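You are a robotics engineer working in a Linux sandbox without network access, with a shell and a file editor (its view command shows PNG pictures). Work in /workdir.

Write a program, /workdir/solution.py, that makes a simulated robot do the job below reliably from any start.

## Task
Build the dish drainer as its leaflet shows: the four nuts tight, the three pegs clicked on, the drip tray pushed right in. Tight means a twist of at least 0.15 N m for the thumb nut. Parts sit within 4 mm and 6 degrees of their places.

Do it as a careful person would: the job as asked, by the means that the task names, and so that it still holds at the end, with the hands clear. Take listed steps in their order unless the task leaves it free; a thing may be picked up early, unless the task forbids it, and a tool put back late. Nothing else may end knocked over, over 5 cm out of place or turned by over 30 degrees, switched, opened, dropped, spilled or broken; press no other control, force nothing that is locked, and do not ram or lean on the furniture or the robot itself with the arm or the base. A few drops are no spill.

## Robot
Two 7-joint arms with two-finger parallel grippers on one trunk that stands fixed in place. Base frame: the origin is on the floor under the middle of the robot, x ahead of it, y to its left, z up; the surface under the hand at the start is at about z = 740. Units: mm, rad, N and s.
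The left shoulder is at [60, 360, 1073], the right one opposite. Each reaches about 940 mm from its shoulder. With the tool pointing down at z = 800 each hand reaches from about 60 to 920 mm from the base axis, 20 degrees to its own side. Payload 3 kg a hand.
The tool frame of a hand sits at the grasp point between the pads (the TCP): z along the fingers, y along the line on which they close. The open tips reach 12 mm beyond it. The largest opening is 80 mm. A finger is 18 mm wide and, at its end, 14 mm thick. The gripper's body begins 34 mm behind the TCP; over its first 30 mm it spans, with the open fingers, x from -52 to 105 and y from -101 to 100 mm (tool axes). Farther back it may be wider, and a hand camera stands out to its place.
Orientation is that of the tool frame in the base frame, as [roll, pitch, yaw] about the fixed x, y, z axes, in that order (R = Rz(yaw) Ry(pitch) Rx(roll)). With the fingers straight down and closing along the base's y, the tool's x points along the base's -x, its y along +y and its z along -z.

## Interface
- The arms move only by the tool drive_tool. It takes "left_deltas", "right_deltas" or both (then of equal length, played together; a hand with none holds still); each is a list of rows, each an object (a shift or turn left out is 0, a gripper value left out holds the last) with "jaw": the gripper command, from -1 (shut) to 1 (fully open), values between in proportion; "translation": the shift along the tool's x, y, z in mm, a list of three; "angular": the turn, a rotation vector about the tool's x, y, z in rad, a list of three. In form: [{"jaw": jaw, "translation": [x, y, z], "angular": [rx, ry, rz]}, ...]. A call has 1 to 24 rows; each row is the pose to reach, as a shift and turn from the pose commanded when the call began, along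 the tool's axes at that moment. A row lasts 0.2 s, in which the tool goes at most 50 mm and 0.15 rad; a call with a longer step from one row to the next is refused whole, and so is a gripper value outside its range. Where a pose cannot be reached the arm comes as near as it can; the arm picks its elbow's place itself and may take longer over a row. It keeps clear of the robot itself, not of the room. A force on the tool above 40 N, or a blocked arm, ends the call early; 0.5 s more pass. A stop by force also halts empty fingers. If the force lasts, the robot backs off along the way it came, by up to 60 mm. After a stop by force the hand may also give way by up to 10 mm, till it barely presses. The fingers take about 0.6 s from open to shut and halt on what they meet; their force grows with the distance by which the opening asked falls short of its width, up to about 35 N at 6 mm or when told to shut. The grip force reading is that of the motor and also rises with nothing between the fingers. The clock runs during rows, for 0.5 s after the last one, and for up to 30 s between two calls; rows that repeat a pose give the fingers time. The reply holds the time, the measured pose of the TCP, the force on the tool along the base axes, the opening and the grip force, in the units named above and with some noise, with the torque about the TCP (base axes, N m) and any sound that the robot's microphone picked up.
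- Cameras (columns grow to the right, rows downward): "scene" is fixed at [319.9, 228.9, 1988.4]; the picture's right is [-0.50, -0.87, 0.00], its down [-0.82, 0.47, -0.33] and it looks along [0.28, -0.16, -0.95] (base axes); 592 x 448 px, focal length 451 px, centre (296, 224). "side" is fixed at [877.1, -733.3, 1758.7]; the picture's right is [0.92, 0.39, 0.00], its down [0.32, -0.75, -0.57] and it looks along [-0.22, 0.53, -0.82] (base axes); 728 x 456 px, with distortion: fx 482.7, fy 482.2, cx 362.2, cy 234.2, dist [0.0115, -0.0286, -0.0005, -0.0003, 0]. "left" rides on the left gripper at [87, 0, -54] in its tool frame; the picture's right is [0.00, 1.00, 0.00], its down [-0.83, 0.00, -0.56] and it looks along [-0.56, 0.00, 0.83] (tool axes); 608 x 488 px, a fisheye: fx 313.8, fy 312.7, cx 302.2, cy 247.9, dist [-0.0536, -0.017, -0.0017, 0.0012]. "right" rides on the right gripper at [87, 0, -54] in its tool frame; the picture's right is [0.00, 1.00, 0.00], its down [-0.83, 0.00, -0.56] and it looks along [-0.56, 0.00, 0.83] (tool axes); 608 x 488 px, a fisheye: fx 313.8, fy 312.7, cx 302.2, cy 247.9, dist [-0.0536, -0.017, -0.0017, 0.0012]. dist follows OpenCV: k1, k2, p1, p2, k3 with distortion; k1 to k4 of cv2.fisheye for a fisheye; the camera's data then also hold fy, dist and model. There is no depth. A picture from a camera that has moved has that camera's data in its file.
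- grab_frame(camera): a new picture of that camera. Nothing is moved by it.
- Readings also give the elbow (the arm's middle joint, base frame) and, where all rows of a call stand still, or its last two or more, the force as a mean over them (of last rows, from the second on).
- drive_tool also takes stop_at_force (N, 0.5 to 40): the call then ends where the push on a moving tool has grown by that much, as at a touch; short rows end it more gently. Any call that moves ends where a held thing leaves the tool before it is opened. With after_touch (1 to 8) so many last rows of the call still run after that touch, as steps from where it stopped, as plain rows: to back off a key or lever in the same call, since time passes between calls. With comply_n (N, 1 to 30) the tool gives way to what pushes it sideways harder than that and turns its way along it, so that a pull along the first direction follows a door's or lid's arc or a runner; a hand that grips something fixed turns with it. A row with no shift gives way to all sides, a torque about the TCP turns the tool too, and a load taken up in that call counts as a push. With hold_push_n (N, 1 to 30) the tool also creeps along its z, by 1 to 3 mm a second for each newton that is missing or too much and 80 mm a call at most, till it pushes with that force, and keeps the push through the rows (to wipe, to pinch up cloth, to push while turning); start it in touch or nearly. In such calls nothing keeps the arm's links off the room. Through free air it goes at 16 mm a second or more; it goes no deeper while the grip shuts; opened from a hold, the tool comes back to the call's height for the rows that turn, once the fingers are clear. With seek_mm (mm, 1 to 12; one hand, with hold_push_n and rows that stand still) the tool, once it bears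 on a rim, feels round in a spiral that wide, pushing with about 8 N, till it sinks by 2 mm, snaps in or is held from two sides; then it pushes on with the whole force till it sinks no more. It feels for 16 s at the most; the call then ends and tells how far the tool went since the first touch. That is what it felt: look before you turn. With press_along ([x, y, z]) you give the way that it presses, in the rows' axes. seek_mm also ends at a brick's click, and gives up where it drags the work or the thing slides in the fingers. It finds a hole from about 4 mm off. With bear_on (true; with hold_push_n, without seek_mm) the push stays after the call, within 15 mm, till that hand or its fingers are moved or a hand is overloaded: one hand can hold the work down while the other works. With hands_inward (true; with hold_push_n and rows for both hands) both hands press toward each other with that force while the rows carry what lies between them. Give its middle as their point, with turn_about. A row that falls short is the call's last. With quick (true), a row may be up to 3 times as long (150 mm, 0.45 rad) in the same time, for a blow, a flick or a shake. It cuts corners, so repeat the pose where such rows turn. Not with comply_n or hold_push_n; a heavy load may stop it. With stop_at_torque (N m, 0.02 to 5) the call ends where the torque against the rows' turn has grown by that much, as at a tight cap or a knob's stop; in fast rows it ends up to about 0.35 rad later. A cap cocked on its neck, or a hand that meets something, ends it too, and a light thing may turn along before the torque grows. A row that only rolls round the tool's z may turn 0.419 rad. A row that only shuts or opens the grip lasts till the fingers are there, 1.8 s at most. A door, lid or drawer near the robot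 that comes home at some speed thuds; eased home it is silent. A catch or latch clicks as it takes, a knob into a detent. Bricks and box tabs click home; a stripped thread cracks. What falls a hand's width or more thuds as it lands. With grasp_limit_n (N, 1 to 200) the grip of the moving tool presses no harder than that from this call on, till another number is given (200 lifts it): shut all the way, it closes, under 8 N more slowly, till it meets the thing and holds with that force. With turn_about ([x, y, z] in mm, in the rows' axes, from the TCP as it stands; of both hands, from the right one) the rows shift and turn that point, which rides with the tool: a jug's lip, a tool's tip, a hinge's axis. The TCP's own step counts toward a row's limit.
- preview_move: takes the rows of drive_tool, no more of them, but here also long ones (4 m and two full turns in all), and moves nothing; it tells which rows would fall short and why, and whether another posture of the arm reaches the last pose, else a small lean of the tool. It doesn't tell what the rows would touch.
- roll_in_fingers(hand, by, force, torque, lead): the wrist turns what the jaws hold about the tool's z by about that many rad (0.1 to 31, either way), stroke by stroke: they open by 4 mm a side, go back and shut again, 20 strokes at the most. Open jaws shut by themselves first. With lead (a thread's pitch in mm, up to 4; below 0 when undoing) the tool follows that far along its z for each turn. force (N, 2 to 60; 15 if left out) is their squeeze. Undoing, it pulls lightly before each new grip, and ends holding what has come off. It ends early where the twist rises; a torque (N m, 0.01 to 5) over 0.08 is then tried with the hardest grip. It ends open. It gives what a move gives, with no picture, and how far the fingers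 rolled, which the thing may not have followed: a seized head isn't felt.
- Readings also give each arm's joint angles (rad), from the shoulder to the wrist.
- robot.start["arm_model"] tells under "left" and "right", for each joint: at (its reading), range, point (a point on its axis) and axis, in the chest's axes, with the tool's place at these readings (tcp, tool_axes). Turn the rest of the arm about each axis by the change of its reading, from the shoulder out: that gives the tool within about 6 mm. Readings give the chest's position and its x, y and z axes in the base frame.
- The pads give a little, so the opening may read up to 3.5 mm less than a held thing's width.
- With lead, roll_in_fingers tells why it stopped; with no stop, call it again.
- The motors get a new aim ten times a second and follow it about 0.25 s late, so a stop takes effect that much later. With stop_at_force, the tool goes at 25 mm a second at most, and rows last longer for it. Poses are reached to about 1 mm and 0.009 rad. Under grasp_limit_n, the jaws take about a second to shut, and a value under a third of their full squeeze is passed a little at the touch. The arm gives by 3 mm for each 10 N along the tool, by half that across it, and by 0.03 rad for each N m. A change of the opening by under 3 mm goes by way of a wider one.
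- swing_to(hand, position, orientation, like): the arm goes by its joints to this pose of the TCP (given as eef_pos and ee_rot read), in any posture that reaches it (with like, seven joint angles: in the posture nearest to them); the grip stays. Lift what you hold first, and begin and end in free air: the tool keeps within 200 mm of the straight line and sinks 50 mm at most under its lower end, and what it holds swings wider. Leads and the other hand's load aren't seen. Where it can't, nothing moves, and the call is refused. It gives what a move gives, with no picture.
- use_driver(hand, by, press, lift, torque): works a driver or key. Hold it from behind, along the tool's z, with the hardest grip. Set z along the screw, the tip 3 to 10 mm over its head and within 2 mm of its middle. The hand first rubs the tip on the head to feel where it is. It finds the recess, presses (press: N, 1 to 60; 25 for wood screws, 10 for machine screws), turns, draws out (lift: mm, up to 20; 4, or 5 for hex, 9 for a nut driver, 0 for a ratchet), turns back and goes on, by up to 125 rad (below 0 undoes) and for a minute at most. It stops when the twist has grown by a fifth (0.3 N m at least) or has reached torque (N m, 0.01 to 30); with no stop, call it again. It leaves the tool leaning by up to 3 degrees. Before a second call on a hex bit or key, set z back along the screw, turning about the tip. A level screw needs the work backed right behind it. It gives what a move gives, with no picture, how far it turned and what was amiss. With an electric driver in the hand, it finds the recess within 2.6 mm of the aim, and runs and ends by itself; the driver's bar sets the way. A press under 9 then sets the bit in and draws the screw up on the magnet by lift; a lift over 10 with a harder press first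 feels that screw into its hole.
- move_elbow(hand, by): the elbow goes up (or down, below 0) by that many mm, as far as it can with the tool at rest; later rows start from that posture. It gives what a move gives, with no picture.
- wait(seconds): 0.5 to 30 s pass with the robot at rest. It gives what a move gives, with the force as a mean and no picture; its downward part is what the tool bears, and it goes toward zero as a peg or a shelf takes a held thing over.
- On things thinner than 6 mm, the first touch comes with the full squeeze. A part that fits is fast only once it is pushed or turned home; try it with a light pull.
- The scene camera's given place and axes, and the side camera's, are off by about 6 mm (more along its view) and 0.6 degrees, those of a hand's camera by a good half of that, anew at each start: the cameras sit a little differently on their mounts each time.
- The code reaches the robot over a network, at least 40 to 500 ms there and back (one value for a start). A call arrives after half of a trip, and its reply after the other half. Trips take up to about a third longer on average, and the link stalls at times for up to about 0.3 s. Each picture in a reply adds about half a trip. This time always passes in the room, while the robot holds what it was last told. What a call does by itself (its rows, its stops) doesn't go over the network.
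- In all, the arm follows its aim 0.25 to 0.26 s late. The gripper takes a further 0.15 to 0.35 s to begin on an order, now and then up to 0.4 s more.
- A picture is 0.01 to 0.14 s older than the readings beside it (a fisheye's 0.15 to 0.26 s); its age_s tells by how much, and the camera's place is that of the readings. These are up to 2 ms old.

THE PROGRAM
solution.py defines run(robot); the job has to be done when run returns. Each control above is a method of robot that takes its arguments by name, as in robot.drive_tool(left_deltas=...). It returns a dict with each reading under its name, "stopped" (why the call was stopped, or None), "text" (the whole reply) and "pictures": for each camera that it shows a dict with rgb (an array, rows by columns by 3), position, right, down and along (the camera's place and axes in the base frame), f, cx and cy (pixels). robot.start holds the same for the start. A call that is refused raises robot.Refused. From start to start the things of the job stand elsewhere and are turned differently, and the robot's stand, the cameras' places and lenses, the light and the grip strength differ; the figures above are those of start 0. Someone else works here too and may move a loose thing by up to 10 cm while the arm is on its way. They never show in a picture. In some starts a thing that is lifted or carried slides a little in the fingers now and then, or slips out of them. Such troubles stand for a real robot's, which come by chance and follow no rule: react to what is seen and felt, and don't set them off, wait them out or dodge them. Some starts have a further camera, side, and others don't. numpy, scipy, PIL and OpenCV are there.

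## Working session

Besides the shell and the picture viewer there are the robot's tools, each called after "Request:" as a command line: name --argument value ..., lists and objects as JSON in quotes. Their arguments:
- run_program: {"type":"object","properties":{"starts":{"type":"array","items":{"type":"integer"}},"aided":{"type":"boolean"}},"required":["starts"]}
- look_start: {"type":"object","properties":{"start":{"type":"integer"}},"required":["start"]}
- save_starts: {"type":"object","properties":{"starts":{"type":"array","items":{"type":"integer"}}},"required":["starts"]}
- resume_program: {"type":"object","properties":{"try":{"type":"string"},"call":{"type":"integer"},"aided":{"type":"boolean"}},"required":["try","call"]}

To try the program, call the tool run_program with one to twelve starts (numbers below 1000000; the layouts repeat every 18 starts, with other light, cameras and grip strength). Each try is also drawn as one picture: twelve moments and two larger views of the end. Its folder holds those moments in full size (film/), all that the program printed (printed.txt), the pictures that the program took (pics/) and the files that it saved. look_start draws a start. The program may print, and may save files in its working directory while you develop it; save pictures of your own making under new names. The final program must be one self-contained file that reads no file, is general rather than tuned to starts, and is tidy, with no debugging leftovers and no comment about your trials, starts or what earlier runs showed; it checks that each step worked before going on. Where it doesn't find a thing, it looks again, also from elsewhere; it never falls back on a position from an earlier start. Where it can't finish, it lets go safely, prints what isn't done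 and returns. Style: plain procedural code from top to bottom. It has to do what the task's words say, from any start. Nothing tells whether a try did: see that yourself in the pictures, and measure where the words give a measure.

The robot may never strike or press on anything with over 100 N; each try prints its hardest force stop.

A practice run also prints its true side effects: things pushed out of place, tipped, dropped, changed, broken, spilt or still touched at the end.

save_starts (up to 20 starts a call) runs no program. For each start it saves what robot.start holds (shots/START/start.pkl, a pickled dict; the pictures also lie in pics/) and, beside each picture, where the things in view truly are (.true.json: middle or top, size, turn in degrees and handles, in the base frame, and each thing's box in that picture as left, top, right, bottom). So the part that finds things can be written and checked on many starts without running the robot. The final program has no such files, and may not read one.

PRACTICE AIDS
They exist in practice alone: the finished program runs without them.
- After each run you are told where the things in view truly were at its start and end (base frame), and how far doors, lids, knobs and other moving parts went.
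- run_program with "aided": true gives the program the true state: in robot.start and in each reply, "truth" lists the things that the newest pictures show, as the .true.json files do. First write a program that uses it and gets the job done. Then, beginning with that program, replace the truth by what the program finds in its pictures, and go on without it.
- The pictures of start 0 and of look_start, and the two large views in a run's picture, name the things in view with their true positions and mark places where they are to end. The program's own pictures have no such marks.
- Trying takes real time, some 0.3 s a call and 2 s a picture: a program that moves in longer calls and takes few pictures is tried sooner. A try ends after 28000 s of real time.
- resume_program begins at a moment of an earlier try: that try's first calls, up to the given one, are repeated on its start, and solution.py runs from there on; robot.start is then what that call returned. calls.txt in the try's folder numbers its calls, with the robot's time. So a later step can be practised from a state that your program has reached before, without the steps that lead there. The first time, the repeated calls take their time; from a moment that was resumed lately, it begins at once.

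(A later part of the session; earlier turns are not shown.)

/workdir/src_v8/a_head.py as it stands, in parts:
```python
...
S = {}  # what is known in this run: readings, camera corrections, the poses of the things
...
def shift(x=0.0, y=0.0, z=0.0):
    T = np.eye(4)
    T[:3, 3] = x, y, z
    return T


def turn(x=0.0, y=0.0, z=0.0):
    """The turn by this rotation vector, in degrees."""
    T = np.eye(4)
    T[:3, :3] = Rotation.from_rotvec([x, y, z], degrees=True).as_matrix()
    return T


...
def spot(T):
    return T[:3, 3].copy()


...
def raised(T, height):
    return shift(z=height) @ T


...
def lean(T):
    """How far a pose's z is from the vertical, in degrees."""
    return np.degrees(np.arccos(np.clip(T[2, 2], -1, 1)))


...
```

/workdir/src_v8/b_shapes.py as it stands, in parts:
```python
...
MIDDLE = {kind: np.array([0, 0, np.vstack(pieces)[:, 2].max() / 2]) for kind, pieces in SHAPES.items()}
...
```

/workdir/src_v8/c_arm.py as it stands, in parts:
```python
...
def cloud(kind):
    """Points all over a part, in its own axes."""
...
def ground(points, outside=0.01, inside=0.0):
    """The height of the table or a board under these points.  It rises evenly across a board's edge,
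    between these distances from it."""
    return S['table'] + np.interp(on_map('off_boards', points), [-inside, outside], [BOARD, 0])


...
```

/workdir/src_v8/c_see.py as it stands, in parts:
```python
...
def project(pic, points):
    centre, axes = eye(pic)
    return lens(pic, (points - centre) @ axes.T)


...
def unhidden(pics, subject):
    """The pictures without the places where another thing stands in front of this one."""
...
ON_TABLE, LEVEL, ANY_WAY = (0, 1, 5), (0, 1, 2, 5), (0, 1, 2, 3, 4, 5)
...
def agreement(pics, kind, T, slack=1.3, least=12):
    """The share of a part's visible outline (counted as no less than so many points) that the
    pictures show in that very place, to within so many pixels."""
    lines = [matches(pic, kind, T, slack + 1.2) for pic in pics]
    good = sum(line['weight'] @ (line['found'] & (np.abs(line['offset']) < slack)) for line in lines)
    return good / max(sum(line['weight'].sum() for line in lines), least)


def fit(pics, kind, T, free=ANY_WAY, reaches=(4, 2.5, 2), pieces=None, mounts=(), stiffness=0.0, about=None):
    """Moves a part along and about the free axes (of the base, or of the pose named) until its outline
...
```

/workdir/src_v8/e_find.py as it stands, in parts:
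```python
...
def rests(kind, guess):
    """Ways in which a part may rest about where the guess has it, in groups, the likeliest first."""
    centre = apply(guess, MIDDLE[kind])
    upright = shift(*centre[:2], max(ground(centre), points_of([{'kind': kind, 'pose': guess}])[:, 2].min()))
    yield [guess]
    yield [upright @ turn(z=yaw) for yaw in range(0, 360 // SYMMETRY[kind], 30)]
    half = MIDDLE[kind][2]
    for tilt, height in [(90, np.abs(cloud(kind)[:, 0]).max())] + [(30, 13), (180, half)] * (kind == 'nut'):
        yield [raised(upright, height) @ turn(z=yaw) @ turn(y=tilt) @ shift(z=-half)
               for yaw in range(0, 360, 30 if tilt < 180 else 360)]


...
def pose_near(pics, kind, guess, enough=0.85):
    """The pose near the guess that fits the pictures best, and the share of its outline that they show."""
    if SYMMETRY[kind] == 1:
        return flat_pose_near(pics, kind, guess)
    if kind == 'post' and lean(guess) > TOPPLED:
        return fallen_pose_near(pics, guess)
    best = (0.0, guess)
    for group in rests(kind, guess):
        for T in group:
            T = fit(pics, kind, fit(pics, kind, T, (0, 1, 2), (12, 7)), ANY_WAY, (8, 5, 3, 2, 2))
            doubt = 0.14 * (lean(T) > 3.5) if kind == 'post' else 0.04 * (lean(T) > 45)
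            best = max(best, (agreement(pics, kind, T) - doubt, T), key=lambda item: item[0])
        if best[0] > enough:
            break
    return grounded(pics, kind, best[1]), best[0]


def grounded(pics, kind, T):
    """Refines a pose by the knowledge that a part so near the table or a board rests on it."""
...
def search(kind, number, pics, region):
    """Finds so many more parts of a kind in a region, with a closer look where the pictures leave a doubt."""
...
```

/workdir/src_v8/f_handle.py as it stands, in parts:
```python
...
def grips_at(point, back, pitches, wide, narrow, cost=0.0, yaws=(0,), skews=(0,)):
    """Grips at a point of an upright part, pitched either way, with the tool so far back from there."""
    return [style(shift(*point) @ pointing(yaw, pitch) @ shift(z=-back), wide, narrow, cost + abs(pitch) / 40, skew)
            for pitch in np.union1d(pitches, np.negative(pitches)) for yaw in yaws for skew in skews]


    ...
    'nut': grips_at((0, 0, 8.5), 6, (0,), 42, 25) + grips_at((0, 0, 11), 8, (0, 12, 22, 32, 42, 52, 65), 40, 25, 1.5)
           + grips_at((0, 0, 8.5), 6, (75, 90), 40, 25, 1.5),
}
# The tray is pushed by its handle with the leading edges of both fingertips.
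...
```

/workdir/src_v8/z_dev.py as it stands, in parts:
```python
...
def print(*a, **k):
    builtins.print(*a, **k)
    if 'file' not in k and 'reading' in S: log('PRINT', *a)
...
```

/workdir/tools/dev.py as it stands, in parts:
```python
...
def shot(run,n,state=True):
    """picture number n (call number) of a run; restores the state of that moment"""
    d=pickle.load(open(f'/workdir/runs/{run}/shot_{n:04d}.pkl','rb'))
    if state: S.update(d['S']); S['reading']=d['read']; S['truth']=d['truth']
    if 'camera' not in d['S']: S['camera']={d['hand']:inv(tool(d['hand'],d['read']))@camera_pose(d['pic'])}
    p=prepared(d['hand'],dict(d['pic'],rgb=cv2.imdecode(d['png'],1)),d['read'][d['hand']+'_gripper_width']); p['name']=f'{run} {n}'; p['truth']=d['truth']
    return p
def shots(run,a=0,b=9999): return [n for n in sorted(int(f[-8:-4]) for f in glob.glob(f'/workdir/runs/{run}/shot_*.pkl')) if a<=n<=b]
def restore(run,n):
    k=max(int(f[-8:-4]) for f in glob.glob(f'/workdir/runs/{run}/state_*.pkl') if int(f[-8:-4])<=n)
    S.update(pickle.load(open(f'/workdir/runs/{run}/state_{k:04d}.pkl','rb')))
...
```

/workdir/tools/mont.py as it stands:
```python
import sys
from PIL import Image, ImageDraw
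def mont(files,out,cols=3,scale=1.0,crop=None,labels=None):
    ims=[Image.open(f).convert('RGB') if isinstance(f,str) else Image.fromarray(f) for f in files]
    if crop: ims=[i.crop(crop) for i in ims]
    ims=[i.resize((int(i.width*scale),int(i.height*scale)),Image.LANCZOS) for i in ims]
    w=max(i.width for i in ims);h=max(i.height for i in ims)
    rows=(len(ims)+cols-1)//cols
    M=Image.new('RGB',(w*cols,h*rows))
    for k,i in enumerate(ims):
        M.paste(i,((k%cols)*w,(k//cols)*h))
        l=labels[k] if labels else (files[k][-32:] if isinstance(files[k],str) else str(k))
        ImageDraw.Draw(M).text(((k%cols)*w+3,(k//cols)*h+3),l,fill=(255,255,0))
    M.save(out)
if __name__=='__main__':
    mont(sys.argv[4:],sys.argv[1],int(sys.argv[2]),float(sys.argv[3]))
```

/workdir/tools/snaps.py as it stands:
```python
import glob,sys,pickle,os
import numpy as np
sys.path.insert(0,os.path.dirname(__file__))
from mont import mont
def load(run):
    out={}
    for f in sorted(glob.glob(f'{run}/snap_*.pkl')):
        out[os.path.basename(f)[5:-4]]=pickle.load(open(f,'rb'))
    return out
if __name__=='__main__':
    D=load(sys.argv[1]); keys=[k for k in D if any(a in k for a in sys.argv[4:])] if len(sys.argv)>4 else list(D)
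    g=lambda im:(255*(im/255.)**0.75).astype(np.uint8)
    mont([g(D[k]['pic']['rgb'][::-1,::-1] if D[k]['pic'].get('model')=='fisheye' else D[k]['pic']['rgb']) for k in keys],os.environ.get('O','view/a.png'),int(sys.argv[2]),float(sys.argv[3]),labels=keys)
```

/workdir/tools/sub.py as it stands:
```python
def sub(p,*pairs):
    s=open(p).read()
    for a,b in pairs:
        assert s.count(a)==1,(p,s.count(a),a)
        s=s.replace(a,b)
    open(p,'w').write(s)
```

```bash
cd /workdir; cat tools/dev.py | cut -c1-220 | head -40; cat > /tmp/nut1.py <<'E'
import sys; sys.path.insert(0,'/workdir/tools')
from cases import *
solution.log=lambda *a:None
def lst(kind='nut'):
    out=[]
    for d in sorted(glob.glob('/workdir/runs/0[23]*')):
        if os.path.basename(d)<'029' or not glob.glob(d+'/state_*') or not glob.glob(d+'/shot_*'): continue
        for l in open(d+'/dev.log'):
            if 'located '+kind in l: out.append((os.path.basename(d),int(re.search(r'#(\d+)',l).group(1)),l.strip()))
    return out
def get(c,kind='nut'):
    restore(c[0],c[1]); N=shots(c[0],0,c[1])[-2:]; pics=[shot(c[0],n) for n in N]
    xyz=np.array([float(v) for v in re.search(r'\[(.*?)\]',c[2]).group(1).split()])
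    th=min([t for t in S['things'] if t['kind']==kind],key=lambda t:np.linalg.norm(spot(t['pose'])-xyz))
    return unhidden(pics,th),th
def one(c):
    pics,th=get(c); r=[]
    for T in (th['pose'],th['pose']@shift(z=15.2)@turn(x=180)):
        T=fit(pics,'nut',fit(pics,'nut',T,(0,1,2),(12,7)),ANY_WAY,(8,5,3,2,2))
        r+=[agreement(pics,'nut',T),agreement(pics,'nut',grounded(pics,'nut',T)),lean(T)]
    return r,c
if __name__=='__main__':
    import multiprocessing as mp
    R=mp.Pool(2).map(one,lst(),1); A=np.array([r for r,c in R]); print(len(A)); print(np.percentile(A,[0,5,25,50,75,95,100],axis=0))
    for r,c in R:
        if r[0]-r[3]<0.06 or r[1]<0.88 or r[1]-r[4]<0.2: print(np.round(r,2),c[0],c[2][6:130])
E
python3 /tmp/nut1.py
```

```text
import sys,pickle,types,time,glob,os
sys.path.insert(0,'/workdir'); sys.path.insert(0,'/workdir/tools')
from solution import *
import solution
from builtins import print
from snaps import load
from mont import mont
START0=pickle.load(open('/workdir/shots/0/start.pkl','rb'))
S.update(tried=[],mount={L:np.zeros(6),R:np.zeros(6)},calibrated=True,clouds={},table=740.0,things=[],load=None,hand=R,robot=types.SimpleNamespace(start=START0),reading=START0)
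def pics_of(run,*names):
    D=load(run); out=[]
    for k,d in D.items():
        if not names or any(n in k for n in names):
            if 'mount' in d: S['mount']=dict(d['mount'])
            h=d['pic']['hand']; S['camera']={h:inv(tool(h,d['read']))@camera_pose(d['pic'])}; p=prepared(h,d['pic'],d['read'][h+'_gripper_width']); p['name']=k; out.append(p)
    return out
REL={}
def shot(run,n,state=True):
    """picture number n (call number) of a run; restores the state of that moment"""
    d=pickle.load(open(f'/workdir/runs/{run}/shot_{n:04d}.pkl','rb'))
    if state: S.update(d['S']); S['reading']=d['read']; S['truth']=d['truth']
    if 'camera' not in d['S']: S['camera']={d['hand']:inv(tool(d['hand'],d['read']))@camera_pose(d['pic'])}
    p=prepared(d['hand'],dict(d['pic'],rgb=cv2.imdecode(d['png'],1)),d['read'][d['hand']+'_gripper_width']); p['name']=f'{run} {n}'; p['truth']=d['truth']
    return p
def shots(run,a=0,b=9999): return [n for n in sorted(int(f[-8:-4]) for f in glob.glob(f'/workdir/runs/{run}/shot_*.pkl')) if a<=n<=b]
def restore(run,n):
    k=max(int(f[-8:-4]) for f in glob.glob(f'/workdir/runs/{run}/state_*.pkl') if int(f[-8:-4])<=n)
    S.update(pickle.load(open(f'/workdir/runs/{run}/state_{k:04d}.pkl','rb')))
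def draw(pic,items,size=None,zoom=2,reach=2.5):
    im=cv2.resize((255*(pic['rgb']/255.)**0.75).astype(np.uint8),None,fx=zoom,fy=zoom,interpolation=cv2.INTER_CUBIC); allp=[]
    for kind,T in items:
        if kind=='holder': continue
        m=matches(pic,kind,T,reach)
        for px,o,f in zip(m['pixel'],m['offset'],m['found']):
            c=(0,255,0) if f and abs(o)<1.3 else (255,0,0)
            x,y=np.round((px+.5)*zoom-.5).astype(int); im[max(y,0):y+1+(zoom>2),max(x,0):x+1+(zoom>2)]=c
        allp.append(m['pixel'])
    if size:
        P=np.vstack(allp+[np.zeros((0,2))]); c=(P.min(0)+P.max(0))/2*zoom if len(P) else np.array([300,240])*zoom
        x=int(np.clip(c[0]-size/2,0,im.shape[1]-size)); y=int(np.clip(c[1]-size/2,0,im.shape[0]-size)); im=im[y:y+size,x:x+size]
153
[[  0.34   0.34   0.01   0.35   0.13  23.61]
 [  0.64   0.59   0.21   0.65   0.27 157.26]
 [  0.89   0.81   0.43   0.86   0.39 176.77]
 [  0.96   0.92   0.84   0.95   0.51 178.57]
 [  0.99   0.98   1.67   0.98   0.59 179.3 ]
 [  1.     1.    24.59   1.     0.83 179.76]
 [  1.     1.   156.74   1.     1.   179.96]]
[  0.93   0.71   0.85   0.9    0.66 178.42] 029_start24 #400  located nut [ 339.9 -312.6  739.6] y0.0 t[0. 0.] 0.71 ERR [-0.1  0.4  0. ] y2 tilt 0
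[  1.     0.79   0.4    1.     0.52 179.3 ] 029_start24  #469  located nut [ 361.5 -150.9  739.6] y0.0 t[0. 0.] 0.79 ERR [0.5 0.1 0. ] y2 tilt 0
[  0.96   0.71   1.69   0.96   0.54 175.56] 029_start24  #524  located nut [ 368.2 -404.5  747.6] y0.0 t[0. 0.] 0.71 ERR [0.2 0.5 0. ] y4 tilt 0
[  0.97   0.65   0.53   0.95   0.58 176.77] 029_start24  #585  located nut [ 409.4 -289.9  747.6] y0.0 t[0. 0.] 0.65 ERR [0.4 0.1 0. ] y0 tilt 0
[  0.99   0.7    0.15   0.99   0.51 179.96] 029_start36 #182    located nut [ 612.2 -151.2  739.8] y0.0 t[0. 0.] 0.70 ERR [0.2 0.8 0.2] y2 tilt 0
[  0.92   0.89   0.53   0.92   0.43 179.6 ] 029_start36  #521  located nut [ 489.2 -344.8  739.8] y0.0 t[0. 0.] 0.89 ERR [0.2 0.2 0.2] y-6 tilt 0
[  0.98   0.95   0.01   0.98   0.46 179.76] 029_start36  #573  located nut [ 521.9 -273.1  747.8] y0.0 t[0. 0.] 0.95 ERR [-0.1 -0.1  0.2] y2 tilt 0
[  0.61   0.62   1.63   0.66   0.66 178.72] 029_start36  #608  located nut [705.2  49.5 894.6] y0.0 t[0. 0.] 0.62 ERR [-0.8  0.5  1. ] y-7 tilt 0
[  1.     1.     0.56   1.     0.83 172.47] 029_start36  #657  located nut [ 549.3 -566.2  739.8] y0.0 t[0. 0.] 1.00 ERR [-0.7 -0.2  0.2] y3 tilt 0
[  0.98   0.92   0.12   0.97   0.39 179.84] 029_start36  #715  located nut [ 559.2 -394.8  747.8] y0.0 t[0. 0.] 0.92 ERR [0.2 0.2 0.2] y0 tilt 0
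[  0.93   0.93   0.71   0.9    0.56 178.98] 029_start37  #436  located nut [ 330.1 -299.9  739.6] y0.0 t[0. 0.] 0.93 ERR [-0.9  0.1 -0. ] y5 tilt 0
[  0.98   0.97   0.37   0.97   0.35 179.35] 029_start37  #502  located nut [ 398.8 -261.7  747.6] y0.0 t[0. 0.] 0.97 ERR [-0.2  0.3 -0. ] y2 tilt 0
[  1.     1.     0.78   1.     0.34 179.57] 029_start37  #565  located nut [ 440.5 -388.8  747.6] y0.0 t[0. 0.] 1.00 ERR [-0.5  0.2 -0. ] y5 tilt 0
[  1.     1.     1.57   0.99   0.72 174.64] 029_start37  #628  located nut [ 531.3 -519.3  739.6] y0.0 t[0. 0.] 1.00 ERR [ 0.3 -0.3 -0. ] y3 tilt 0
[  0.89   0.9    0.72   0.88   0.55 179.5 ] 029_start38 #87    located nut [ 606.7 -213.2  740.6] y0.0 t[0. 0.] 0.90 ERR [-0.3 -0.2  1. ] y-5 tilt 0
[  0.91   0.91   2.33   0.89   0.5  177.63] 029_start38 #391  located nut [ 485.6 -351.3  740.6] y0.0 t[0. 0.] 0.91 ERR [ 0.6 -0.3  1. ] y-7 tilt 0
[  1.     1.     0.74   1.     0.41 179.3 ] 029_start38  #454  located nut [ 527.9 -446.8  748.6] y0.0 t[0. 0.] 1.00 ERR [-0.1  0.2  1. ] y3 tilt 0
[  0.73   0.76   1.03   0.76   0.76 174.34] 029_start38  #492  located nut [ 618.5 -127.9  894.5] y0.0 t[0. 0.] 0.66 ERR [-0.5  0.1  0.9] y2 tilt 0
[  0.98   0.99   0.31   0.98   0.41 179.71] 029_start38  #543  located nut [ 567.6 -376.2  748.6] y0.0 t[0. 0.] 0.99 ERR [-0.4 -0.2  1. ] y-1 tilt 0
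[  1.     0.99   1.03   1.     0.47 178.68] 029_start38  #596  located nut [ 619.8 -423.8  748.6] y0.0 t[0. 0.] 0.99 ERR [-0.2  0.2  1. ] y-5 tilt 0
[  0.85   0.85   0.6    0.79   0.55 178.79] 029_start39 #354  located nut [ 317.4 -305.3  740.8] y0.0 t[0. 0.] 0.85 ERR [ 0.4 -0.3  1.2] y0 tilt 0
[  1.     0.89   1.92   0.98   0.51 178.31] 029_start39 #412  located nut [ 377.7 -276.8  748.8] y0.0 t[0. 0.] 0.89 ERR [ 0.7 -0.8  1.2] y5 tilt 0
[  0.95   0.9    1.22   0.97   0.3  178.81] 029_start39  #481  located nut [ 389.7 -329.7  748.8] y0.0 t[0. 0.] 0.90 ERR [ 0.7 -0.7  1.2] y2 tilt 0
[  0.98   0.9    0.25   0.98   0.54 179.71] 029_start39  #536  located nut [ 393.4 -398.7  748.8] y0.0 t[0. 0.] 0.90 ERR [ 0.4 -0.7  1.2] y7 tilt 0
[  0.99   0.99   0.41   0.99   0.52 176.77] 029_start40 #436  located nut [ 344.4 -201.7  739.9] y0.0 t[0. 0.] 0.99 ERR [ 0.4 -0.7  0.3] y5 tilt 0
[  0.81   0.8   34.98   0.67   0.69 159.84] 029_start40  #505  located nut [ 357.8 -311.6  747.3] y-161.9 t[-35.1  -0. ] 0.80 ERR [-0.6 -0.6  0. ] y-3 tilt 35
[  0.5    0.55   2.45   0.5    0.5  179.04] 029_start40  #549  located nut [574.  -23.4 894.2] y0.0 t[0. 0.] 0.61 ERR [ 0.  -0.4  0.6] y3 tilt 0
[  0.99   0.98   1.18   0.99   0.42 178.82] 029_start40  #689  located nut [ 428.2 -490.3  747.9] y0.0 t[0. 0.] 0.98 ERR [ 0.2 -0.3  0.3] y-4 tilt 0
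[  0.98   0.86   1.66   0.98   0.48 177.98] 029_start41 #72    located nut [ 357.5 -126.8  740.7] y0.0 t[0. 0.] 0.86 ERR [0.5 0.2 1.1] y-5 tilt 0
[  0.84   0.66  30.46   0.71   0.73 156.79] 029_start41 #434  located nut [ 291.7 -390.8  746.6] y165.4 t[-29.5   0.4] 0.66 ERR [ 0.1 -0.8  0.8] y7 tilt 27
[  0.52   0.5   21.05   0.62   0.5  151.46] 029_start41  #539  located nut [ 285.  -390.5  761.6] y-6.9 t[23.9 -0.2] 0.59 ERR [ 1.8 -0.5 -1. ] y0 tilt 27
[  0.95   0.94   1.86   0.95   0.32 178.02] 029_start41  #548  located nut [ 375.7 -468.7  748.7] y0.0 t[0. 0.] 0.94 ERR [ 0.7 -0.7  1.1] y2 tilt 0
[  0.63   0.52 156.74   0.61   0.62  23.61] 029_start41  #579  located nut [ 291.6 -390.9  746.6] y162.1 t[-28.7   0.7] 0.66 ERR [ 1.1 -0.7  0.9] y4 tilt 27
[  0.44   0.44 115.98   0.35   0.35  76.48] 029_start43 #382  located nut [ 294.6 -426.8  740.2] y0.0 t[0. 0.] 0.92 ERR [-0.4  0.2  0.6] y7 tilt 0
[  0.85   0.85   0.79   0.85   0.61 179.47] 029_start43  #450  located nut [ 283.6 -253.3  740.2] y0.0 t[0. 0.] 0.85 ERR [-0.4 -0.3  0.6] y6 tilt 0
[  0.8    0.81   0.92   0.8    0.6  179.02] 029_start43  #537  located nut [ 288.4 -314.   740.2] y0.0 t[0. 0.] 0.81 ERR [-0.6  0.   0.6] y1 tilt 0
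[  0.92   0.92  25.44   0.8    0.83 157.57] 029_start43  #628  located nut [ 303.2 -149.6  745.9] y7.3 t[-25.8   3.2] 0.92 ERR [ 0.1 -1.1  0.4] y3 tilt 25
[  0.96   0.91   1.81   0.97   0.37 178.  ] 029_start44 #417  located nut [ 391.3 -361.3  740.8] y0.0 t[0. 0.] 0.91 ERR [-0.7 -0.3  1.2] y-4 tilt 0
[  0.97   0.92   1.91   0.98   0.22 178.1 ] 029_start44  #470  located nut [ 392.2 -202.8  740.8] y0.0 t[0. 0.] 0.92 ERR [-0.8 -0.8  1.2] y-4 tilt 0
[  1.     0.9    0.4    0.99   0.35 179.  ] 029_start44  #573  located nut [ 448.1 -400.3  748.8] y0.0 t[0. 0.] 0.90 ERR [-0.9 -0.3  1.2] y-3 tilt 0
[  0.92   0.8    0.54   0.91   0.31 178.57] 029_start46 #87    located nut [415.1 -82.7 740.4] y0.0 t[0. 0.] 0.80 ERR [0.1 0.3 0.8] y-3 tilt 0
[  0.99   0.97   0.45   0.99   0.42 179.26] 029_start46 #124    located nut [ 375.9 -172.9  748.4] y0.0 t[0. 0.] 0.97 ERR [-0.1  1.1  0.8] y-3 tilt 0
[  0.4    0.41  17.05   0.41   0.39 159.28] 029_start46  #522  located nut [ 303.3 -201.4  753.5] y-171.9 t[-88.6  -0.9] 0.63 ERR [-0.1  0.4  0.3] y-7 tilt 90
[  1.     0.88   0.75   0.91   0.57 178.85] 029_start46  #639  located nut [ 332.3 -384.7  748.4] y0.0 t[0. 0.] 0.88 ERR [0.3 0.3 0.8] y-4 tilt 0
[  0.96   0.88   0.77   0.96   0.13 179.15] 029_start46  #729  located nut [ 389.  -252.3  748.4] y0.0 t[0. 0.] 0.88 ERR [-0.   0.7  0.8] y-1 tilt 0
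[  0.97   0.86   1.1    0.96   0.6  178.8 ] 029_start46  #805  located nut [ 617.1 -368.7  748.4] y0.0 t[0. 0.] 0.86 ERR [0.1 0.3 0.8] y-3 tilt 0
[  0.81   0.76   1.67   0.61   0.25 175.78] 029_start48  #490  located nut [ 336.8 -292.3  748.2] y0.0 t[0. 0.] 0.74 ERR [-0.2 -0.3  0.6] y-3 tilt 0
[  0.88   0.86   2.4    0.87   0.29 177.09] 029_start48  #626  located nut [ 391.3 -449.3  748.2] y0.0 t[0. 0.] 0.86 ERR [0.3 0.7 0.6] y-3 tilt 0
[  0.98   0.99   0.48   0.98   0.5  179.15] 030_start41 #65    located nut [ 357.4 -127.1  740.6] y0.0 t[0. 0.] 0.99 ERR [ 0.4 -0.1  1. ] y-5 tilt 0
[  0.83   0.61  30.43   0.75   0.75 150.84] 030_start41  #408  located nut [ 291.2 -390.6  746. ] y179.3 t[-27.5   0.6] 0.68 ERR [-0.1 -0.5  0.4] y6 tilt 27
[  0.65   0.63  30.14   0.64   0.61 155.18] 030_start41  #513  located nut [ 291.2 -390.7  746.2] y176.6 t[-27.4   0.7] 0.66 ERR [-0.2 -0.6  0.5] y4 tilt 27
[  0.95   0.96   0.56   0.95   0.56 179.45] 030_start41  #604  located nut [ 375.5 -469.   748.6] y0.0 t[0. 0.] 0.96 ERR [ 0.5 -1.   1. ] y2 tilt 0
[  0.99   0.98   0.4    0.98   0.47 179.59] 030_start41  #677  located nut [ 543.4 -421.8  748.6] y0.0 t[0. 0.] 0.98 ERR [ 0.4 -0.8  1. ] y-5 tilt 0
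[  0.95   0.93   0.58   0.95   0.47 179.29] 030_start44 #346  located nut [ 391.4 -361.6  740.7] y0.0 t[0. 0.] 0.93 ERR [-0.6 -0.6  1.1] y-4 tilt 0
[  0.99   0.98   1.09   0.99   0.54 178.63] 030_start44 #392  located nut [ 392.2 -202.5  740.7] y0.0 t[0. 0.] 0.98 ERR [-0.8 -0.5  1.1] y-4 tilt 0
[  1.     0.98   0.44   1.     0.57 179.18] 030_start44  #539  located nut [ 448.7 -399.9  748.7] y0.0 t[0. 0.] 0.98 ERR [-0.3  0.1  1.1] y-3 tilt 0
[  0.87   0.84   2.57   0.87   0.34 177.43] 030_start51 #378  located nut [ 389.9 -297.1  740.6] y0.0 t[0. 0.] 0.84 ERR [ 0.9 -0.1  1. ] y4 tilt 0
[  0.87   0.93   2.5    0.92   0.44 176.93] 030_start51  #468  located nut [ 424.2 -352.9  748.6] y0.0 t[0. 0.] 0.93 ERR [0.2 0.1 1. ] y-1 tilt 0
[  0.88   0.91   3.25   0.88   0.53 175.91] 030_start51  #524  located nut [ 449.1 -189.1  748.6] y0.0 t[0. 0.] 0.91 ERR [ 0.1 -0.1  1. ] y1 tilt 0
[  0.96   0.95   1.87   0.95   0.44 178.25] 030_start51  #586  located nut [ 472.6 -410.7  748.6] y0.0 t[0. 0.] 0.95 ERR [0.6 0.3 1. ] y4 tilt 0
[  0.96   0.98   0.5    0.96   0.39 179.27] 030_start54 #110    located nut [ 612.7 -152.2  740.3] y0.0 t[0. 0.] 0.98 ERR [ 0.7 -0.2  0.7] y2 tilt 0
[  0.88   0.75   0.98   0.87   0.65 179.32] 030_start55 #429  located nut [ 331.  -300.4  740.1] y0.0 t[0. 0.] 0.75 ERR [ 0.  -0.4  0.5] y5 tilt 0
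[  1.     0.99   0.34   1.     0.41 179.49] 030_start55  #499  located nut [ 399.3 -262.3  748.1] y0.0 t[0. 0.] 0.99 ERR [ 0.3 -0.3  0.5] y2 tilt 0
[  0.98   0.93   0.78   0.98   0.37 179.2 ] 030_start55  #562  located nut [ 441.  -389.5  748.1] y0.0 t[0. 0.] 0.93 ERR [ 0.  -0.5  0.5] y5 tilt 0
[  1.     1.     1.54   0.96   0.69 174.69] 030_start55  #618  located nut [ 531.4 -519.4  740.1] y0.0 t[0. 0.] 1.00 ERR [-0.6 -0.4  0.5] y3 tilt 0
[  0.82   0.69   1.6    0.83   0.54 179.18] 030_start56 #105    located nut [ 606.3 -212.3  740.3] y0.0 t[0. 0.] 0.69 ERR [-0.7  0.7  0.7] y-5 tilt 0
[  0.98   0.98   0.09   0.98   0.31 179.83] 031_start59 #55    located nut [ 357.4 -126.9  740.2] y0.0 t[0. 0.] 0.98 ERR [0.4 0.1 0.6] y-5 tilt 0
[  0.83   0.83   0.96   0.8    0.52 178.97] 031_start59 #382    located nut [ 304.3 -344.9  748.2] y0.0 t[0. 0.] 0.83 ERR [0.3 0.1 0.6] y2 tilt 0
[  1.     0.99   1.13   0.99   0.66 176.33] 031_start59  #412    located nut [ 378.3 -285.   748.2] y0.0 t[0. 0.] 0.99 ERR [0.3 0.  0.6] y2 tilt 0
[  1.     1.     0.46   1.     0.59 177.86] 031_start59  #445    located nut [ 378.7 -285.5  748.2] y0.0 t[0. 0.] 1.00 ERR [ 0.7 -0.5  0.6] y2 tilt 0
[  1.     0.99   1.36   1.     0.57 177.01] 031_start59  #483    located nut [ 377.9 -284.6  748.2] y0.0 t[0. 0.] 0.99 ERR [-0.1 -0.6  0.6] y2 tilt 0
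[  0.95   0.95   0.79   0.95   0.27 179.11] 031_start64 #92    located nut [415.4 -82.3 739.9] y0.0 t[0. 0.] 0.95 ERR [0.4 0.7 0.3] y-3 tilt 0
[  1.     0.95   0.17   1.     0.47 179.63] 031_start64 #132    located nut [ 376.5 -173.8  747.9] y0.0 t[0. 0.] 0.95 ERR [0.5 0.2 0.3] y-4 tilt 0
[  0.98   0.99   0.35   0.98   0.41 179.63] 033_start1000 #64    located nut [415.1 -82.9 740. ] y0.0 t[0. 0.] 0.99
[  0.34   0.34  15.78   0.38   0.37 161.05] 033_start1000 #413  located nut [ 303.  -201.7  753.1] y175.7 t[-88.8  -0.2] 0.68
[  0.82   0.69   4.99   0.72   0.51 173.97] 033_start1000  #488  located nut [ 331.6 -384.7  748. ] y0.0 t[0. 0.] 0.69
[  0.98   0.93   0.84   0.98   0.35 178.76] 033_start1000  #566  located nut [ 381.  -162.2  748. ] y0.0 t[0. 0.] 0.93
[  0.95   0.89   2.03   0.94   0.39 177.99] 033_start1000  #631  located nut [ 388.8 -252.6  748. ] y0.0 t[0. 0.] 0.89
[  1.     0.99   0.28   1.     0.42 179.71] 033_start1001 #75    located nut [ 414.5 -199.4  740.3] y0.0 t[0. 0.] 0.99
[  0.9    0.9    1.51   0.9    0.56 171.91] 033_start1001  #431  located nut [ 337.8 -350.5  740.3] y0.0 t[0. 0.] 0.90
[  0.95   0.86   0.59   0.95   0.49 179.51] 033_start1001  #517  located nut [ 383.4 -443.3  748.3] y0.0 t[0. 0.] 0.86
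[  1.     1.     1.61   1.     0.8  176.04] 033_start1001  #592  located nut [ 391.3 -583.5  740.3] y0.0 t[0. 0.] 1.00
[  0.99   0.99   0.35   0.99   0.44 179.8 ] 033_start1001  #656  located nut [ 520.4 -478.5  748.3] y0.0 t[0. 0.] 0.99
[  0.99   0.79   0.43   0.88   0.61 179.22] 033_start1002  #477  located nut [ 337.  -292.4  748.3] y0.0 t[0. 0.] 0.79
[  0.97   0.94   0.31   0.97   0.55 179.6 ] 033_start1002  #544  located nut [ 390.7 -451.   748.3] y0.0 t[0. 0.] 0.94
[  0.8    0.8    1.62   0.75   0.55 178.31] 033_start1003 #371  located nut [ 271.1 -261.1  739.8] y0.0 t[0. 0.] 0.80
[  0.95   0.96   0.98   0.93   0.42 177.5 ] 033_start1003  #618  located nut [ 373.7 -323.3  747.8] y0.0 t[0. 0.] 0.96
[  0.98   0.98   0.41   0.98   0.37 179.67] 033_start1003  #666  located nut [ 381.1 -192.7  747.8] y0.0 t[0. 0.] 0.98
[  0.9    0.74   1.9    0.89   0.57 178.99] 033_start1004 #390  located nut [ 310.9 -320.4  747.8] y0.0 t[0. 0.] 0.74
[  1.     0.91   1.47   0.94   0.62 178.08] 033_start1004  #455  located nut [ 318.  -425.4  747.8] y0.0 t[0. 0.] 0.91
[  0.98   0.71   0.73   0.93   0.61 178.08] 033_start1004  #537  located nut [ 334.9 -253.3  747.8] y0.0 t[0. 0.] 0.71
[  1.     1.     1.     1.     0.93 174.25] 033_start1004  #608  located nut [ 470.9 -550.7  739.8] y0.0 t[0. 0.] 1.00
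[  1.    1.    2.2   1.    0.9 176.2] 033_start1004  #627  located nut [ 470.8 -550.3  739.8] y0.0 t[0. 0.] 1.00
[  0.87   0.77   0.84   0.87   0.22 179.13] 033_start1005 #405  located nut [ 389.4 -297.   740.7] y0.0 t[0. 0.] 0.77
[  0.96   0.93   0.5    0.96   0.42 179.49] 033_start1005  #468  located nut [ 424.4 -352.9  748.7] y0.0 t[0. 0.] 0.93
[  0.84   0.67   5.16   0.84   0.46 174.73] 033_start1005  #535  located nut [ 448.8 -188.4  748.7] y0.0 t[0. 0.] 0.67
[  0.95   0.87   1.01   0.95   0.39 178.  ] 033_start1005  #606  located nut [ 570.6 -413.5  748.7] y0.0 t[0. 0.] 0.87
[  0.94   0.89   1.06   0.95   0.31 178.79] 033_start1005  #667  located nut [ 570.9 -413.3  748.7] y0.0 t[0. 0.] 0.89
[  1.     0.99   1.09   1.     0.34 178.73] 033_start1006 #91    located nut [ 367.  -231.5  740.1] y0.0 t[0. 0.] 0.99
[  0.86   0.86   0.75   0.86   0.52 176.8 ] 033_start1006 #429  located nut [ 340.5 -473.6  740.1] y0.0 t[0. 0.] 0.86
[  0.96   0.96   0.38   0.96   0.43 179.79] 033_start1006  #503  located nut [ 405.3 -345.3  748.1] y0.0 t[0. 0.] 0.96
[  1.     1.     0.35   1.     0.55 179.33] 033_start1006  #590  located nut [ 409.3 -445.1  748.1] y0.0 t[0. 0.] 1.00
[  0.98   0.98   0.28   0.98   0.34 179.5 ] 033_start1006  #663  located nut [ 610.2 -471.3  748.1] y0.0 t[0. 0.] 0.98
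[  0.91   0.86   0.57   0.91   0.6  179.28] 033_start1007 #410  located nut [ 322.1 -261.3  739.9] y0.0 t[0. 0.] 0.86
[  0.87   0.84   0.43   0.8    0.57 179.13] 033_start1007  #481  located nut [ 338.2 -332.5  739.9] y0.0 t[0. 0.] 0.84
[  0.95   0.95   0.53   0.95   0.24 179.44] 033_start1007  #563  located nut [ 396.8 -425.7  747.9] y0.0 t[0. 0.] 0.95
[  0.98   0.98   0.66   0.98   0.51 179.08] 033_start1007  #621  located nut [ 429.6 -247.8  747.9] y0.0 t[0. 0.] 0.98
[  0.9    0.84   1.66   0.89   0.47 177.98] 033_start1008 #74    located nut [ 612.3 -152.9  739.9] y0.0 t[0. 0.] 0.84
[  0.78   0.81   1.18   0.8    0.31 178.52] 033_start1008 #501  located nut [ 489.2 -345.3  739.9] y0.0 t[0. 0.] 0.58
[  0.98   0.88   0.45   0.97   0.44 179.42] 033_start1008  #552  located nut [ 526.2 -272.8  747.9] y0.0 t[0. 0.] 0.88
[  1.     1.     1.12   0.97   0.95 172.04] 033_start1008  #626  located nut [ 549.3 -567.2  739.9] y0.0 t[0. 0.] 1.00
[  0.84   0.68   3.12   0.84   0.32 176.21] 033_start1008  #680  located nut [ 558.6 -395.8  747.9] y0.0 t[0. 0.] 0.68
[  1.     1.     0.08   1.     0.35 179.64] 033_start1009  #481  located nut [ 399.1 -262.   748.6] y0.0 t[0. 0.] 1.00
[  0.97   0.97   0.42   0.97   0.39 179.72] 033_start1009  #536  located nut [ 441.2 -389.2  748.6] y0.0 t[0. 0.] 0.97
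[  1.     1.     1.98   0.96   0.69 173.83] 033_start1009  #598  located nut [ 531.5 -518.9  740.6] y0.0 t[0. 0.] 1.00
[  0.87   0.81   1.78   0.83   0.36 177.97] 033_start1010 #86    located nut [ 607.  -212.9  740.2] y0.0 t[0. 0.] 0.81
[  0.94   0.96   0.33   0.93   0.53 178.41] 033_start1010  #430  located nut [ 480.1 -408.4  740.2] y0.0 t[0. 0.] 0.96
[  0.9    0.97   2.27   0.92   0.54 177.85] 033_start1010  #490  located nut [ 528.3 -446.7  748.2] y0.0 t[0. 0.] 0.97
[  0.95   0.88   1.87   0.95   0.47 177.18] 033_start1010  #542  located nut [ 567.7 -376.   748.2] y0.0 t[0. 0.] 0.88
[  0.91   0.94   0.46   0.92   0.19 175.73] 033_start1010  #590  located nut [ 620.9 -423.5  748.2] y0.0 t[0. 0.] 0.94
[  0.9    0.91   0.29   0.89   0.4  179.82] 034_start2000 #83    located nut [ 607.7 -213.1  740.3] y0.0 t[0. 0.] 0.91 ERR [ 0.7 -0.1  0.7] y-5 tilt 0
[  0.99   0.98   0.76   0.99   0.53 178.89] 034_start2003 #59    located nut [ 357.  -126.8  740.5] y0.0 t[0. 0.] 0.98 ERR [-0.   0.2  0.9] y-5 tilt 0
[  0.79   0.64  30.65   0.73   0.7  150.32] 034_start2003  #566  located nut [ 290.7 -390.1  746.3] y-178.1 t[-28.6   0.6] 0.70 ERR [0.2 0.  0.6] y-6 tilt 27
[  0.81   0.81   0.29   0.79   0.61 179.77] 034_start2005  #793  located nut [ 284.  -252.6  739.9] y0.0 t[0. 0.] 0.81 ERR [-0.   0.4  0.3] y6 tilt 0
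[  0.96   0.59   1.44   0.98   0.98 179.74] 034_start2005  #817  located nut [430.8   4.4 739.9] y0.0 t[0. 0.] 0.59 ERR [ 2.8 -0.6 -0.7] y0 tilt 180
[  1.     0.6    1.7    1.     1.   178.49] 034_start2005  #837  located nut [431.1   3.7 739.9] y0.0 t[0. 0.] 0.60 ERR [ 3.1 -0.3 -0.7] y0 tilt 180
[  0.98   0.58   0.25   0.99   0.99 178.68] 034_start2005  #862  located nut [430.7  68.6 739.9] y0.0 t[0. 0.] 0.58 ERR [ 3.7  1.6 -0.7] y-2 tilt 180
[  0.77   0.48   2.18   0.95   0.94 178.43] 034_start2005  #893  located nut [426.5  68.6 758.9] y169.3 t[-0.2  1.9] 0.95 ERR [-0.6  0.9 -0.5] y2 tilt 180
[  0.9    0.9   22.89   0.86   0.56 159.17] 034_start2005  #899  located nut [ 302.9 -147.8  744.8] y12.3 t[-22.8   2.3] 0.90 ERR [-0.7  0.6 -0.5] y7 tilt 23
[  0.85   0.87   0.78   0.87   0.43 178.48] 034_start2008 #73    located nut [415.6 -83.9 740.2] y0.0 t[0. 0.] 0.87 ERR [ 0.6 -0.9  0.6] y-3 tilt 0
[  0.95   0.96   1.53   0.95   0.26 178.39] 034_start2009 #67    located nut [ 414.3 -199.6  740.7] y0.0 t[0. 0.] 0.96 ERR [ 0.3 -0.6  1.1] y6 tilt 0
[  0.86   0.86   1.9    0.78   0.54 174.  ] 034_start2009  #630  located nut [ 337.3 -350.4  740.7] y0.0 t[0. 0.] 0.86 ERR [ 0.3 -0.4  1.1] y-5 tilt 0
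[  0.62   0.59  24.03   0.65   0.64 155.01] 034_start2009  #669  located nut [ 368.4 -217.6  753.6] y6.3 t[86.8  3.1] 0.99 ERR [-0.3 -0.1  0.7] y-2 tilt 90
[  0.93   0.92   1.57   0.93   0.27 178.63] 034_start2011  #582  located nut [ 376.4 -281.1  748.2] y0.0 t[0. 0.] 0.92 ERR [ 0.4 -0.1  0.6] y2 tilt 0
[  0.98   0.98   0.17   0.98   0.42 179.84] 035_start1008 #85    located nut [ 612.1 -152.2  740.2] y0.0 t[0. 0.] 0.98 ERR [ 0.1 -0.2  0.6] y2 tilt 0
[  0.98   0.94   0.34   0.98   0.54 179.75] 035_start2003 #63    located nut [ 357.  -126.8  740.7] y0.0 t[0. 0.] 0.94 ERR [-0.   0.2  1.1] y-5 tilt 0
[  0.98   0.98   0.56   0.99   0.38 179.58] 035_start2008 #70    located nut [415.1 -83.9 740. ] y0.0 t[0. 0.] 0.98 ERR [ 0.1 -0.9  0.4] y-3 tilt 0
[  0.99   0.99   0.35   0.99   0.44 179.45] 035_start2009 #62    located nut [ 414.  -199.6  740.5] y0.0 t[0. 0.] 0.99 ERR [ 0.  -0.6  0.9] y6 tilt 0
```

```bash
cd /workdir; cat > /tmp/nut2.py <<'E'
from nut1 import *
want=[('034_start2005',817),('029_start46',522),('033_start1000',413),('034_start2009',669),('034_start2003',566),('033_start1009',481)]
ims=[]
for c in lst():
    if c[:2] in want:
        pics,th=get(c)
        xyz=np.array([float(v) for v in re.search(r'\[(.*?)\]',c[2]).group(1).split()])
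        for p in pics:
            u,v=project(p,xyz+[0,0,5]).astype(int); im=np.pad(p['rgb'],((60,60),(60,60),(0,0)))[v:v+120,u:u+120]
            ims.append(cv2.resize((255*(im/255.)**0.6).astype(np.uint8),None,fx=2,fy=2,interpolation=cv2.INTER_CUBIC))
        print(c[:2])
from PIL import Image
Image.fromarray(np.vstack([np.hstack(ims[k:k+4]) for k in (0,4,8)])).save('/workdir/view/nuts.png')
E
cd /tmp && python3 /tmp/nut2.py
```

```text
('029_start46', 522)
('033_start1000', 413)
('033_start1009', 481)
('034_start2003', 566)
('034_start2005', 817)
('034_start2009', 669)
```

View /workdir/view/nuts.png

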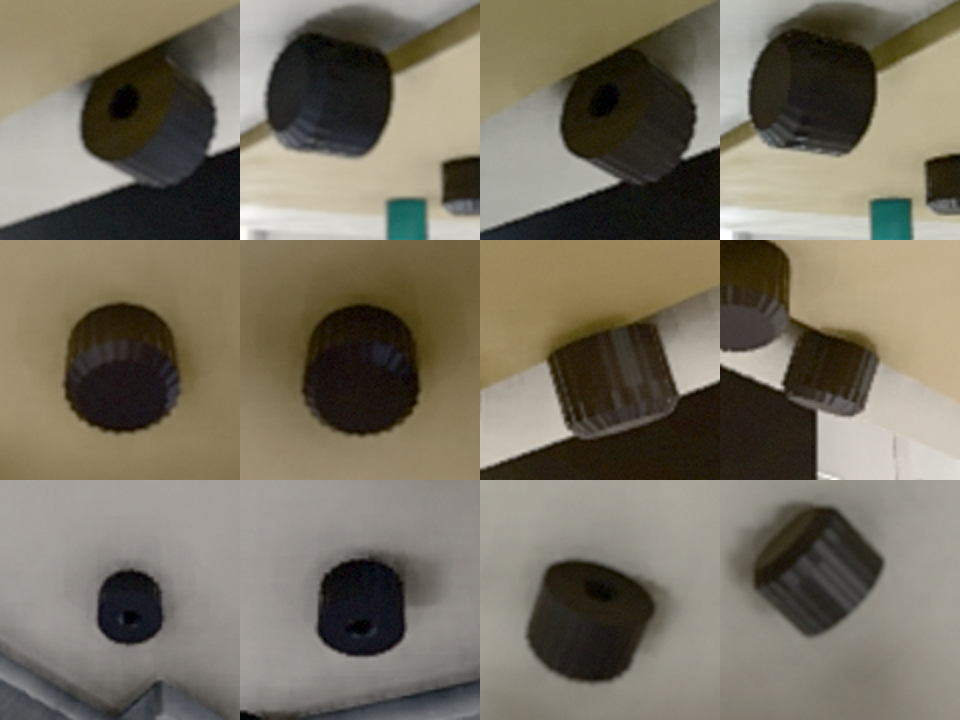

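```bash
cd /workdir; python3 - <<'E'
import sys; sys.path.insert(0,'tools')
from sub import sub
sub('src/e_find.py',
('''    return grounded(pics, kind, best[1]), best[0]

''','''    return right_way_up(pics, best[1]) if kind == 'nut' else grounded(pics, kind, best[1]), best[0]


def right_way_up(pics, T):
    """A nut's outline is much the same either way up, but for its height over the ground."""
    poses = T, fit(pics, 'nut', T @ shift(z=15) @ turn(x=180), ANY_WAY, (8, 5, 3, 2, 2))
    return max((grounded(pics, 'nut', T) for T in poses), key=lambda T: agreement(pics, 'nut', T) + T[2, 2] / 10)

'''),
('''    for tilt, height in [(90, np.abs(cloud(kind)[:, 0]).max())] + [(30, 13), (180, half)] * (kind == 'nut'):
        yield [raised(upright, height) @ turn(z=yaw) @ turn(y=tilt) @ shift(z=-half)
               for yaw in range(0, 360, 30 if tilt < 180 else 360)]
''','''    for tilt, height in [(90, np.abs(cloud(kind)[:, 0]).max())] + [(30, 13)] * (kind == 'nut'):
        yield [raised(upright, height) @ turn(z=yaw) @ turn(y=tilt) @ shift(*-MIDDLE[kind]) for yaw in range(0, 360, 30)]
'''),
('''    half = MIDDLE[kind][2]
''',''))
sub('src/f_handle.py',
('''           + grips_at((0, 0, 8.5), 6, (75, 90), 40, 25, 1.5),
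''','''           + grips_at((0, 0, 8.5), 6, (75, 90), 40, 25, 1.5) + grips_at((0, 0, 7.5), 8, (128, 138), 40, 25, 1.5),
'''))
E
./mk.sh /tmp/m0.py; awk 'length>120 {print FILENAME": "FNR": "length}' src/[a-y]_*.py
cat > /tmp/nut3.py <<'E'
from nut1 import *
def one(c):
    pics,th=get(c); rec=[]
    rw=solution.right_way_up
    def f(pics,T):
        rec.append(lean(T))
        for P in (T, fit(pics, 'nut', T @ shift(z=15) @ turn(x=180), ANY_WAY, (8, 5, 3, 2, 2))): rec.append(agreement(pics,'nut',grounded(pics,'nut',P)))
        return rw(pics,T)
    solution.right_way_up=f
    T,s=pose_near(pics,'nut',th['pose']); solution.right_way_up=rw
    return [lean(T),s]+rec,c
if __name__=='__main__':
    import multiprocessing as mp
    R=mp.Pool(2).map(one,lst(),1)
    for r,c in R:
        if r[0]>45 or r[4]>r[3]: print(np.round(r,2),c[0],c[2][6:130])
E
cd /tmp; python3 nut3.py
```

```text
src/e_find.py: 201: 121
[30.96  0.86 30.55  0.51  0.64] 029_start41 #434  located nut [ 291.7 -390.8  746.6] y165.4 t[-29.5   0.4] 0.66 ERR [ 0.1 -0.8  0.8] y7 tilt 27
[90.91  0.66 90.24  0.65  0.6 ] 029_start46  #522  located nut [ 303.3 -201.4  753.5] y-171.9 t[-88.6  -0.9] 0.63 ERR [-0.1  0.4  0.3] y-7 tilt 90
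[30.05  0.85 30.67  0.75  0.75] 030_start41  #408  located nut [ 291.2 -390.6  746. ] y179.3 t[-27.5   0.6] 0.68 ERR [-0.1 -0.5  0.4] y6 tilt 27
[88.32  0.65 89.34  0.71  0.61] 033_start1000 #413  located nut [ 303.  -201.7  753.1] y175.7 t[-88.8  -0.2] 0.68
[31.23  0.81 30.6   0.68  0.73] 034_start2003  #566  located nut [ 290.7 -390.1  746.3] y-178.1 t[-28.6   0.6] 0.70 ERR [0.2 0.  0.6] y-6 tilt 27
[179.22   0.96   1.44   0.59   0.98] 034_start2005  #817  located nut [430.8   4.4 739.9] y0.0 t[0. 0.] 0.59 ERR [ 2.8 -0.6 -0.7] y0 tilt 180
[179.1   1.    1.7   0.6   1. ] 034_start2005  #837  located nut [431.1   3.7 739.9] y0.0 t[0. 0.] 0.60 ERR [ 3.1 -0.3 -0.7] y0 tilt 180
[178.84   0.98   0.25   0.58   0.99] 034_start2005  #862  located nut [430.7  68.6 739.9] y0.0 t[0. 0.] 0.58 ERR [ 3.7  1.6 -0.7] y-2 tilt 180
[178.25   0.81   2.59   0.48   0.95] 034_start2005  #893  located nut [426.5  68.6 758.9] y169.3 t[-0.2  1.9] 0.95 ERR [-0.6  0.9 -0.5] y2 tilt 180
[89.25  0.95 89.36  0.99  0.77] 034_start2009  #669  located nut [ 368.4 -217.6  753.6] y6.3 t[86.8  3.1] 0.99 ERR [-0.3 -0.1  0.7] y-2 tilt 90
```

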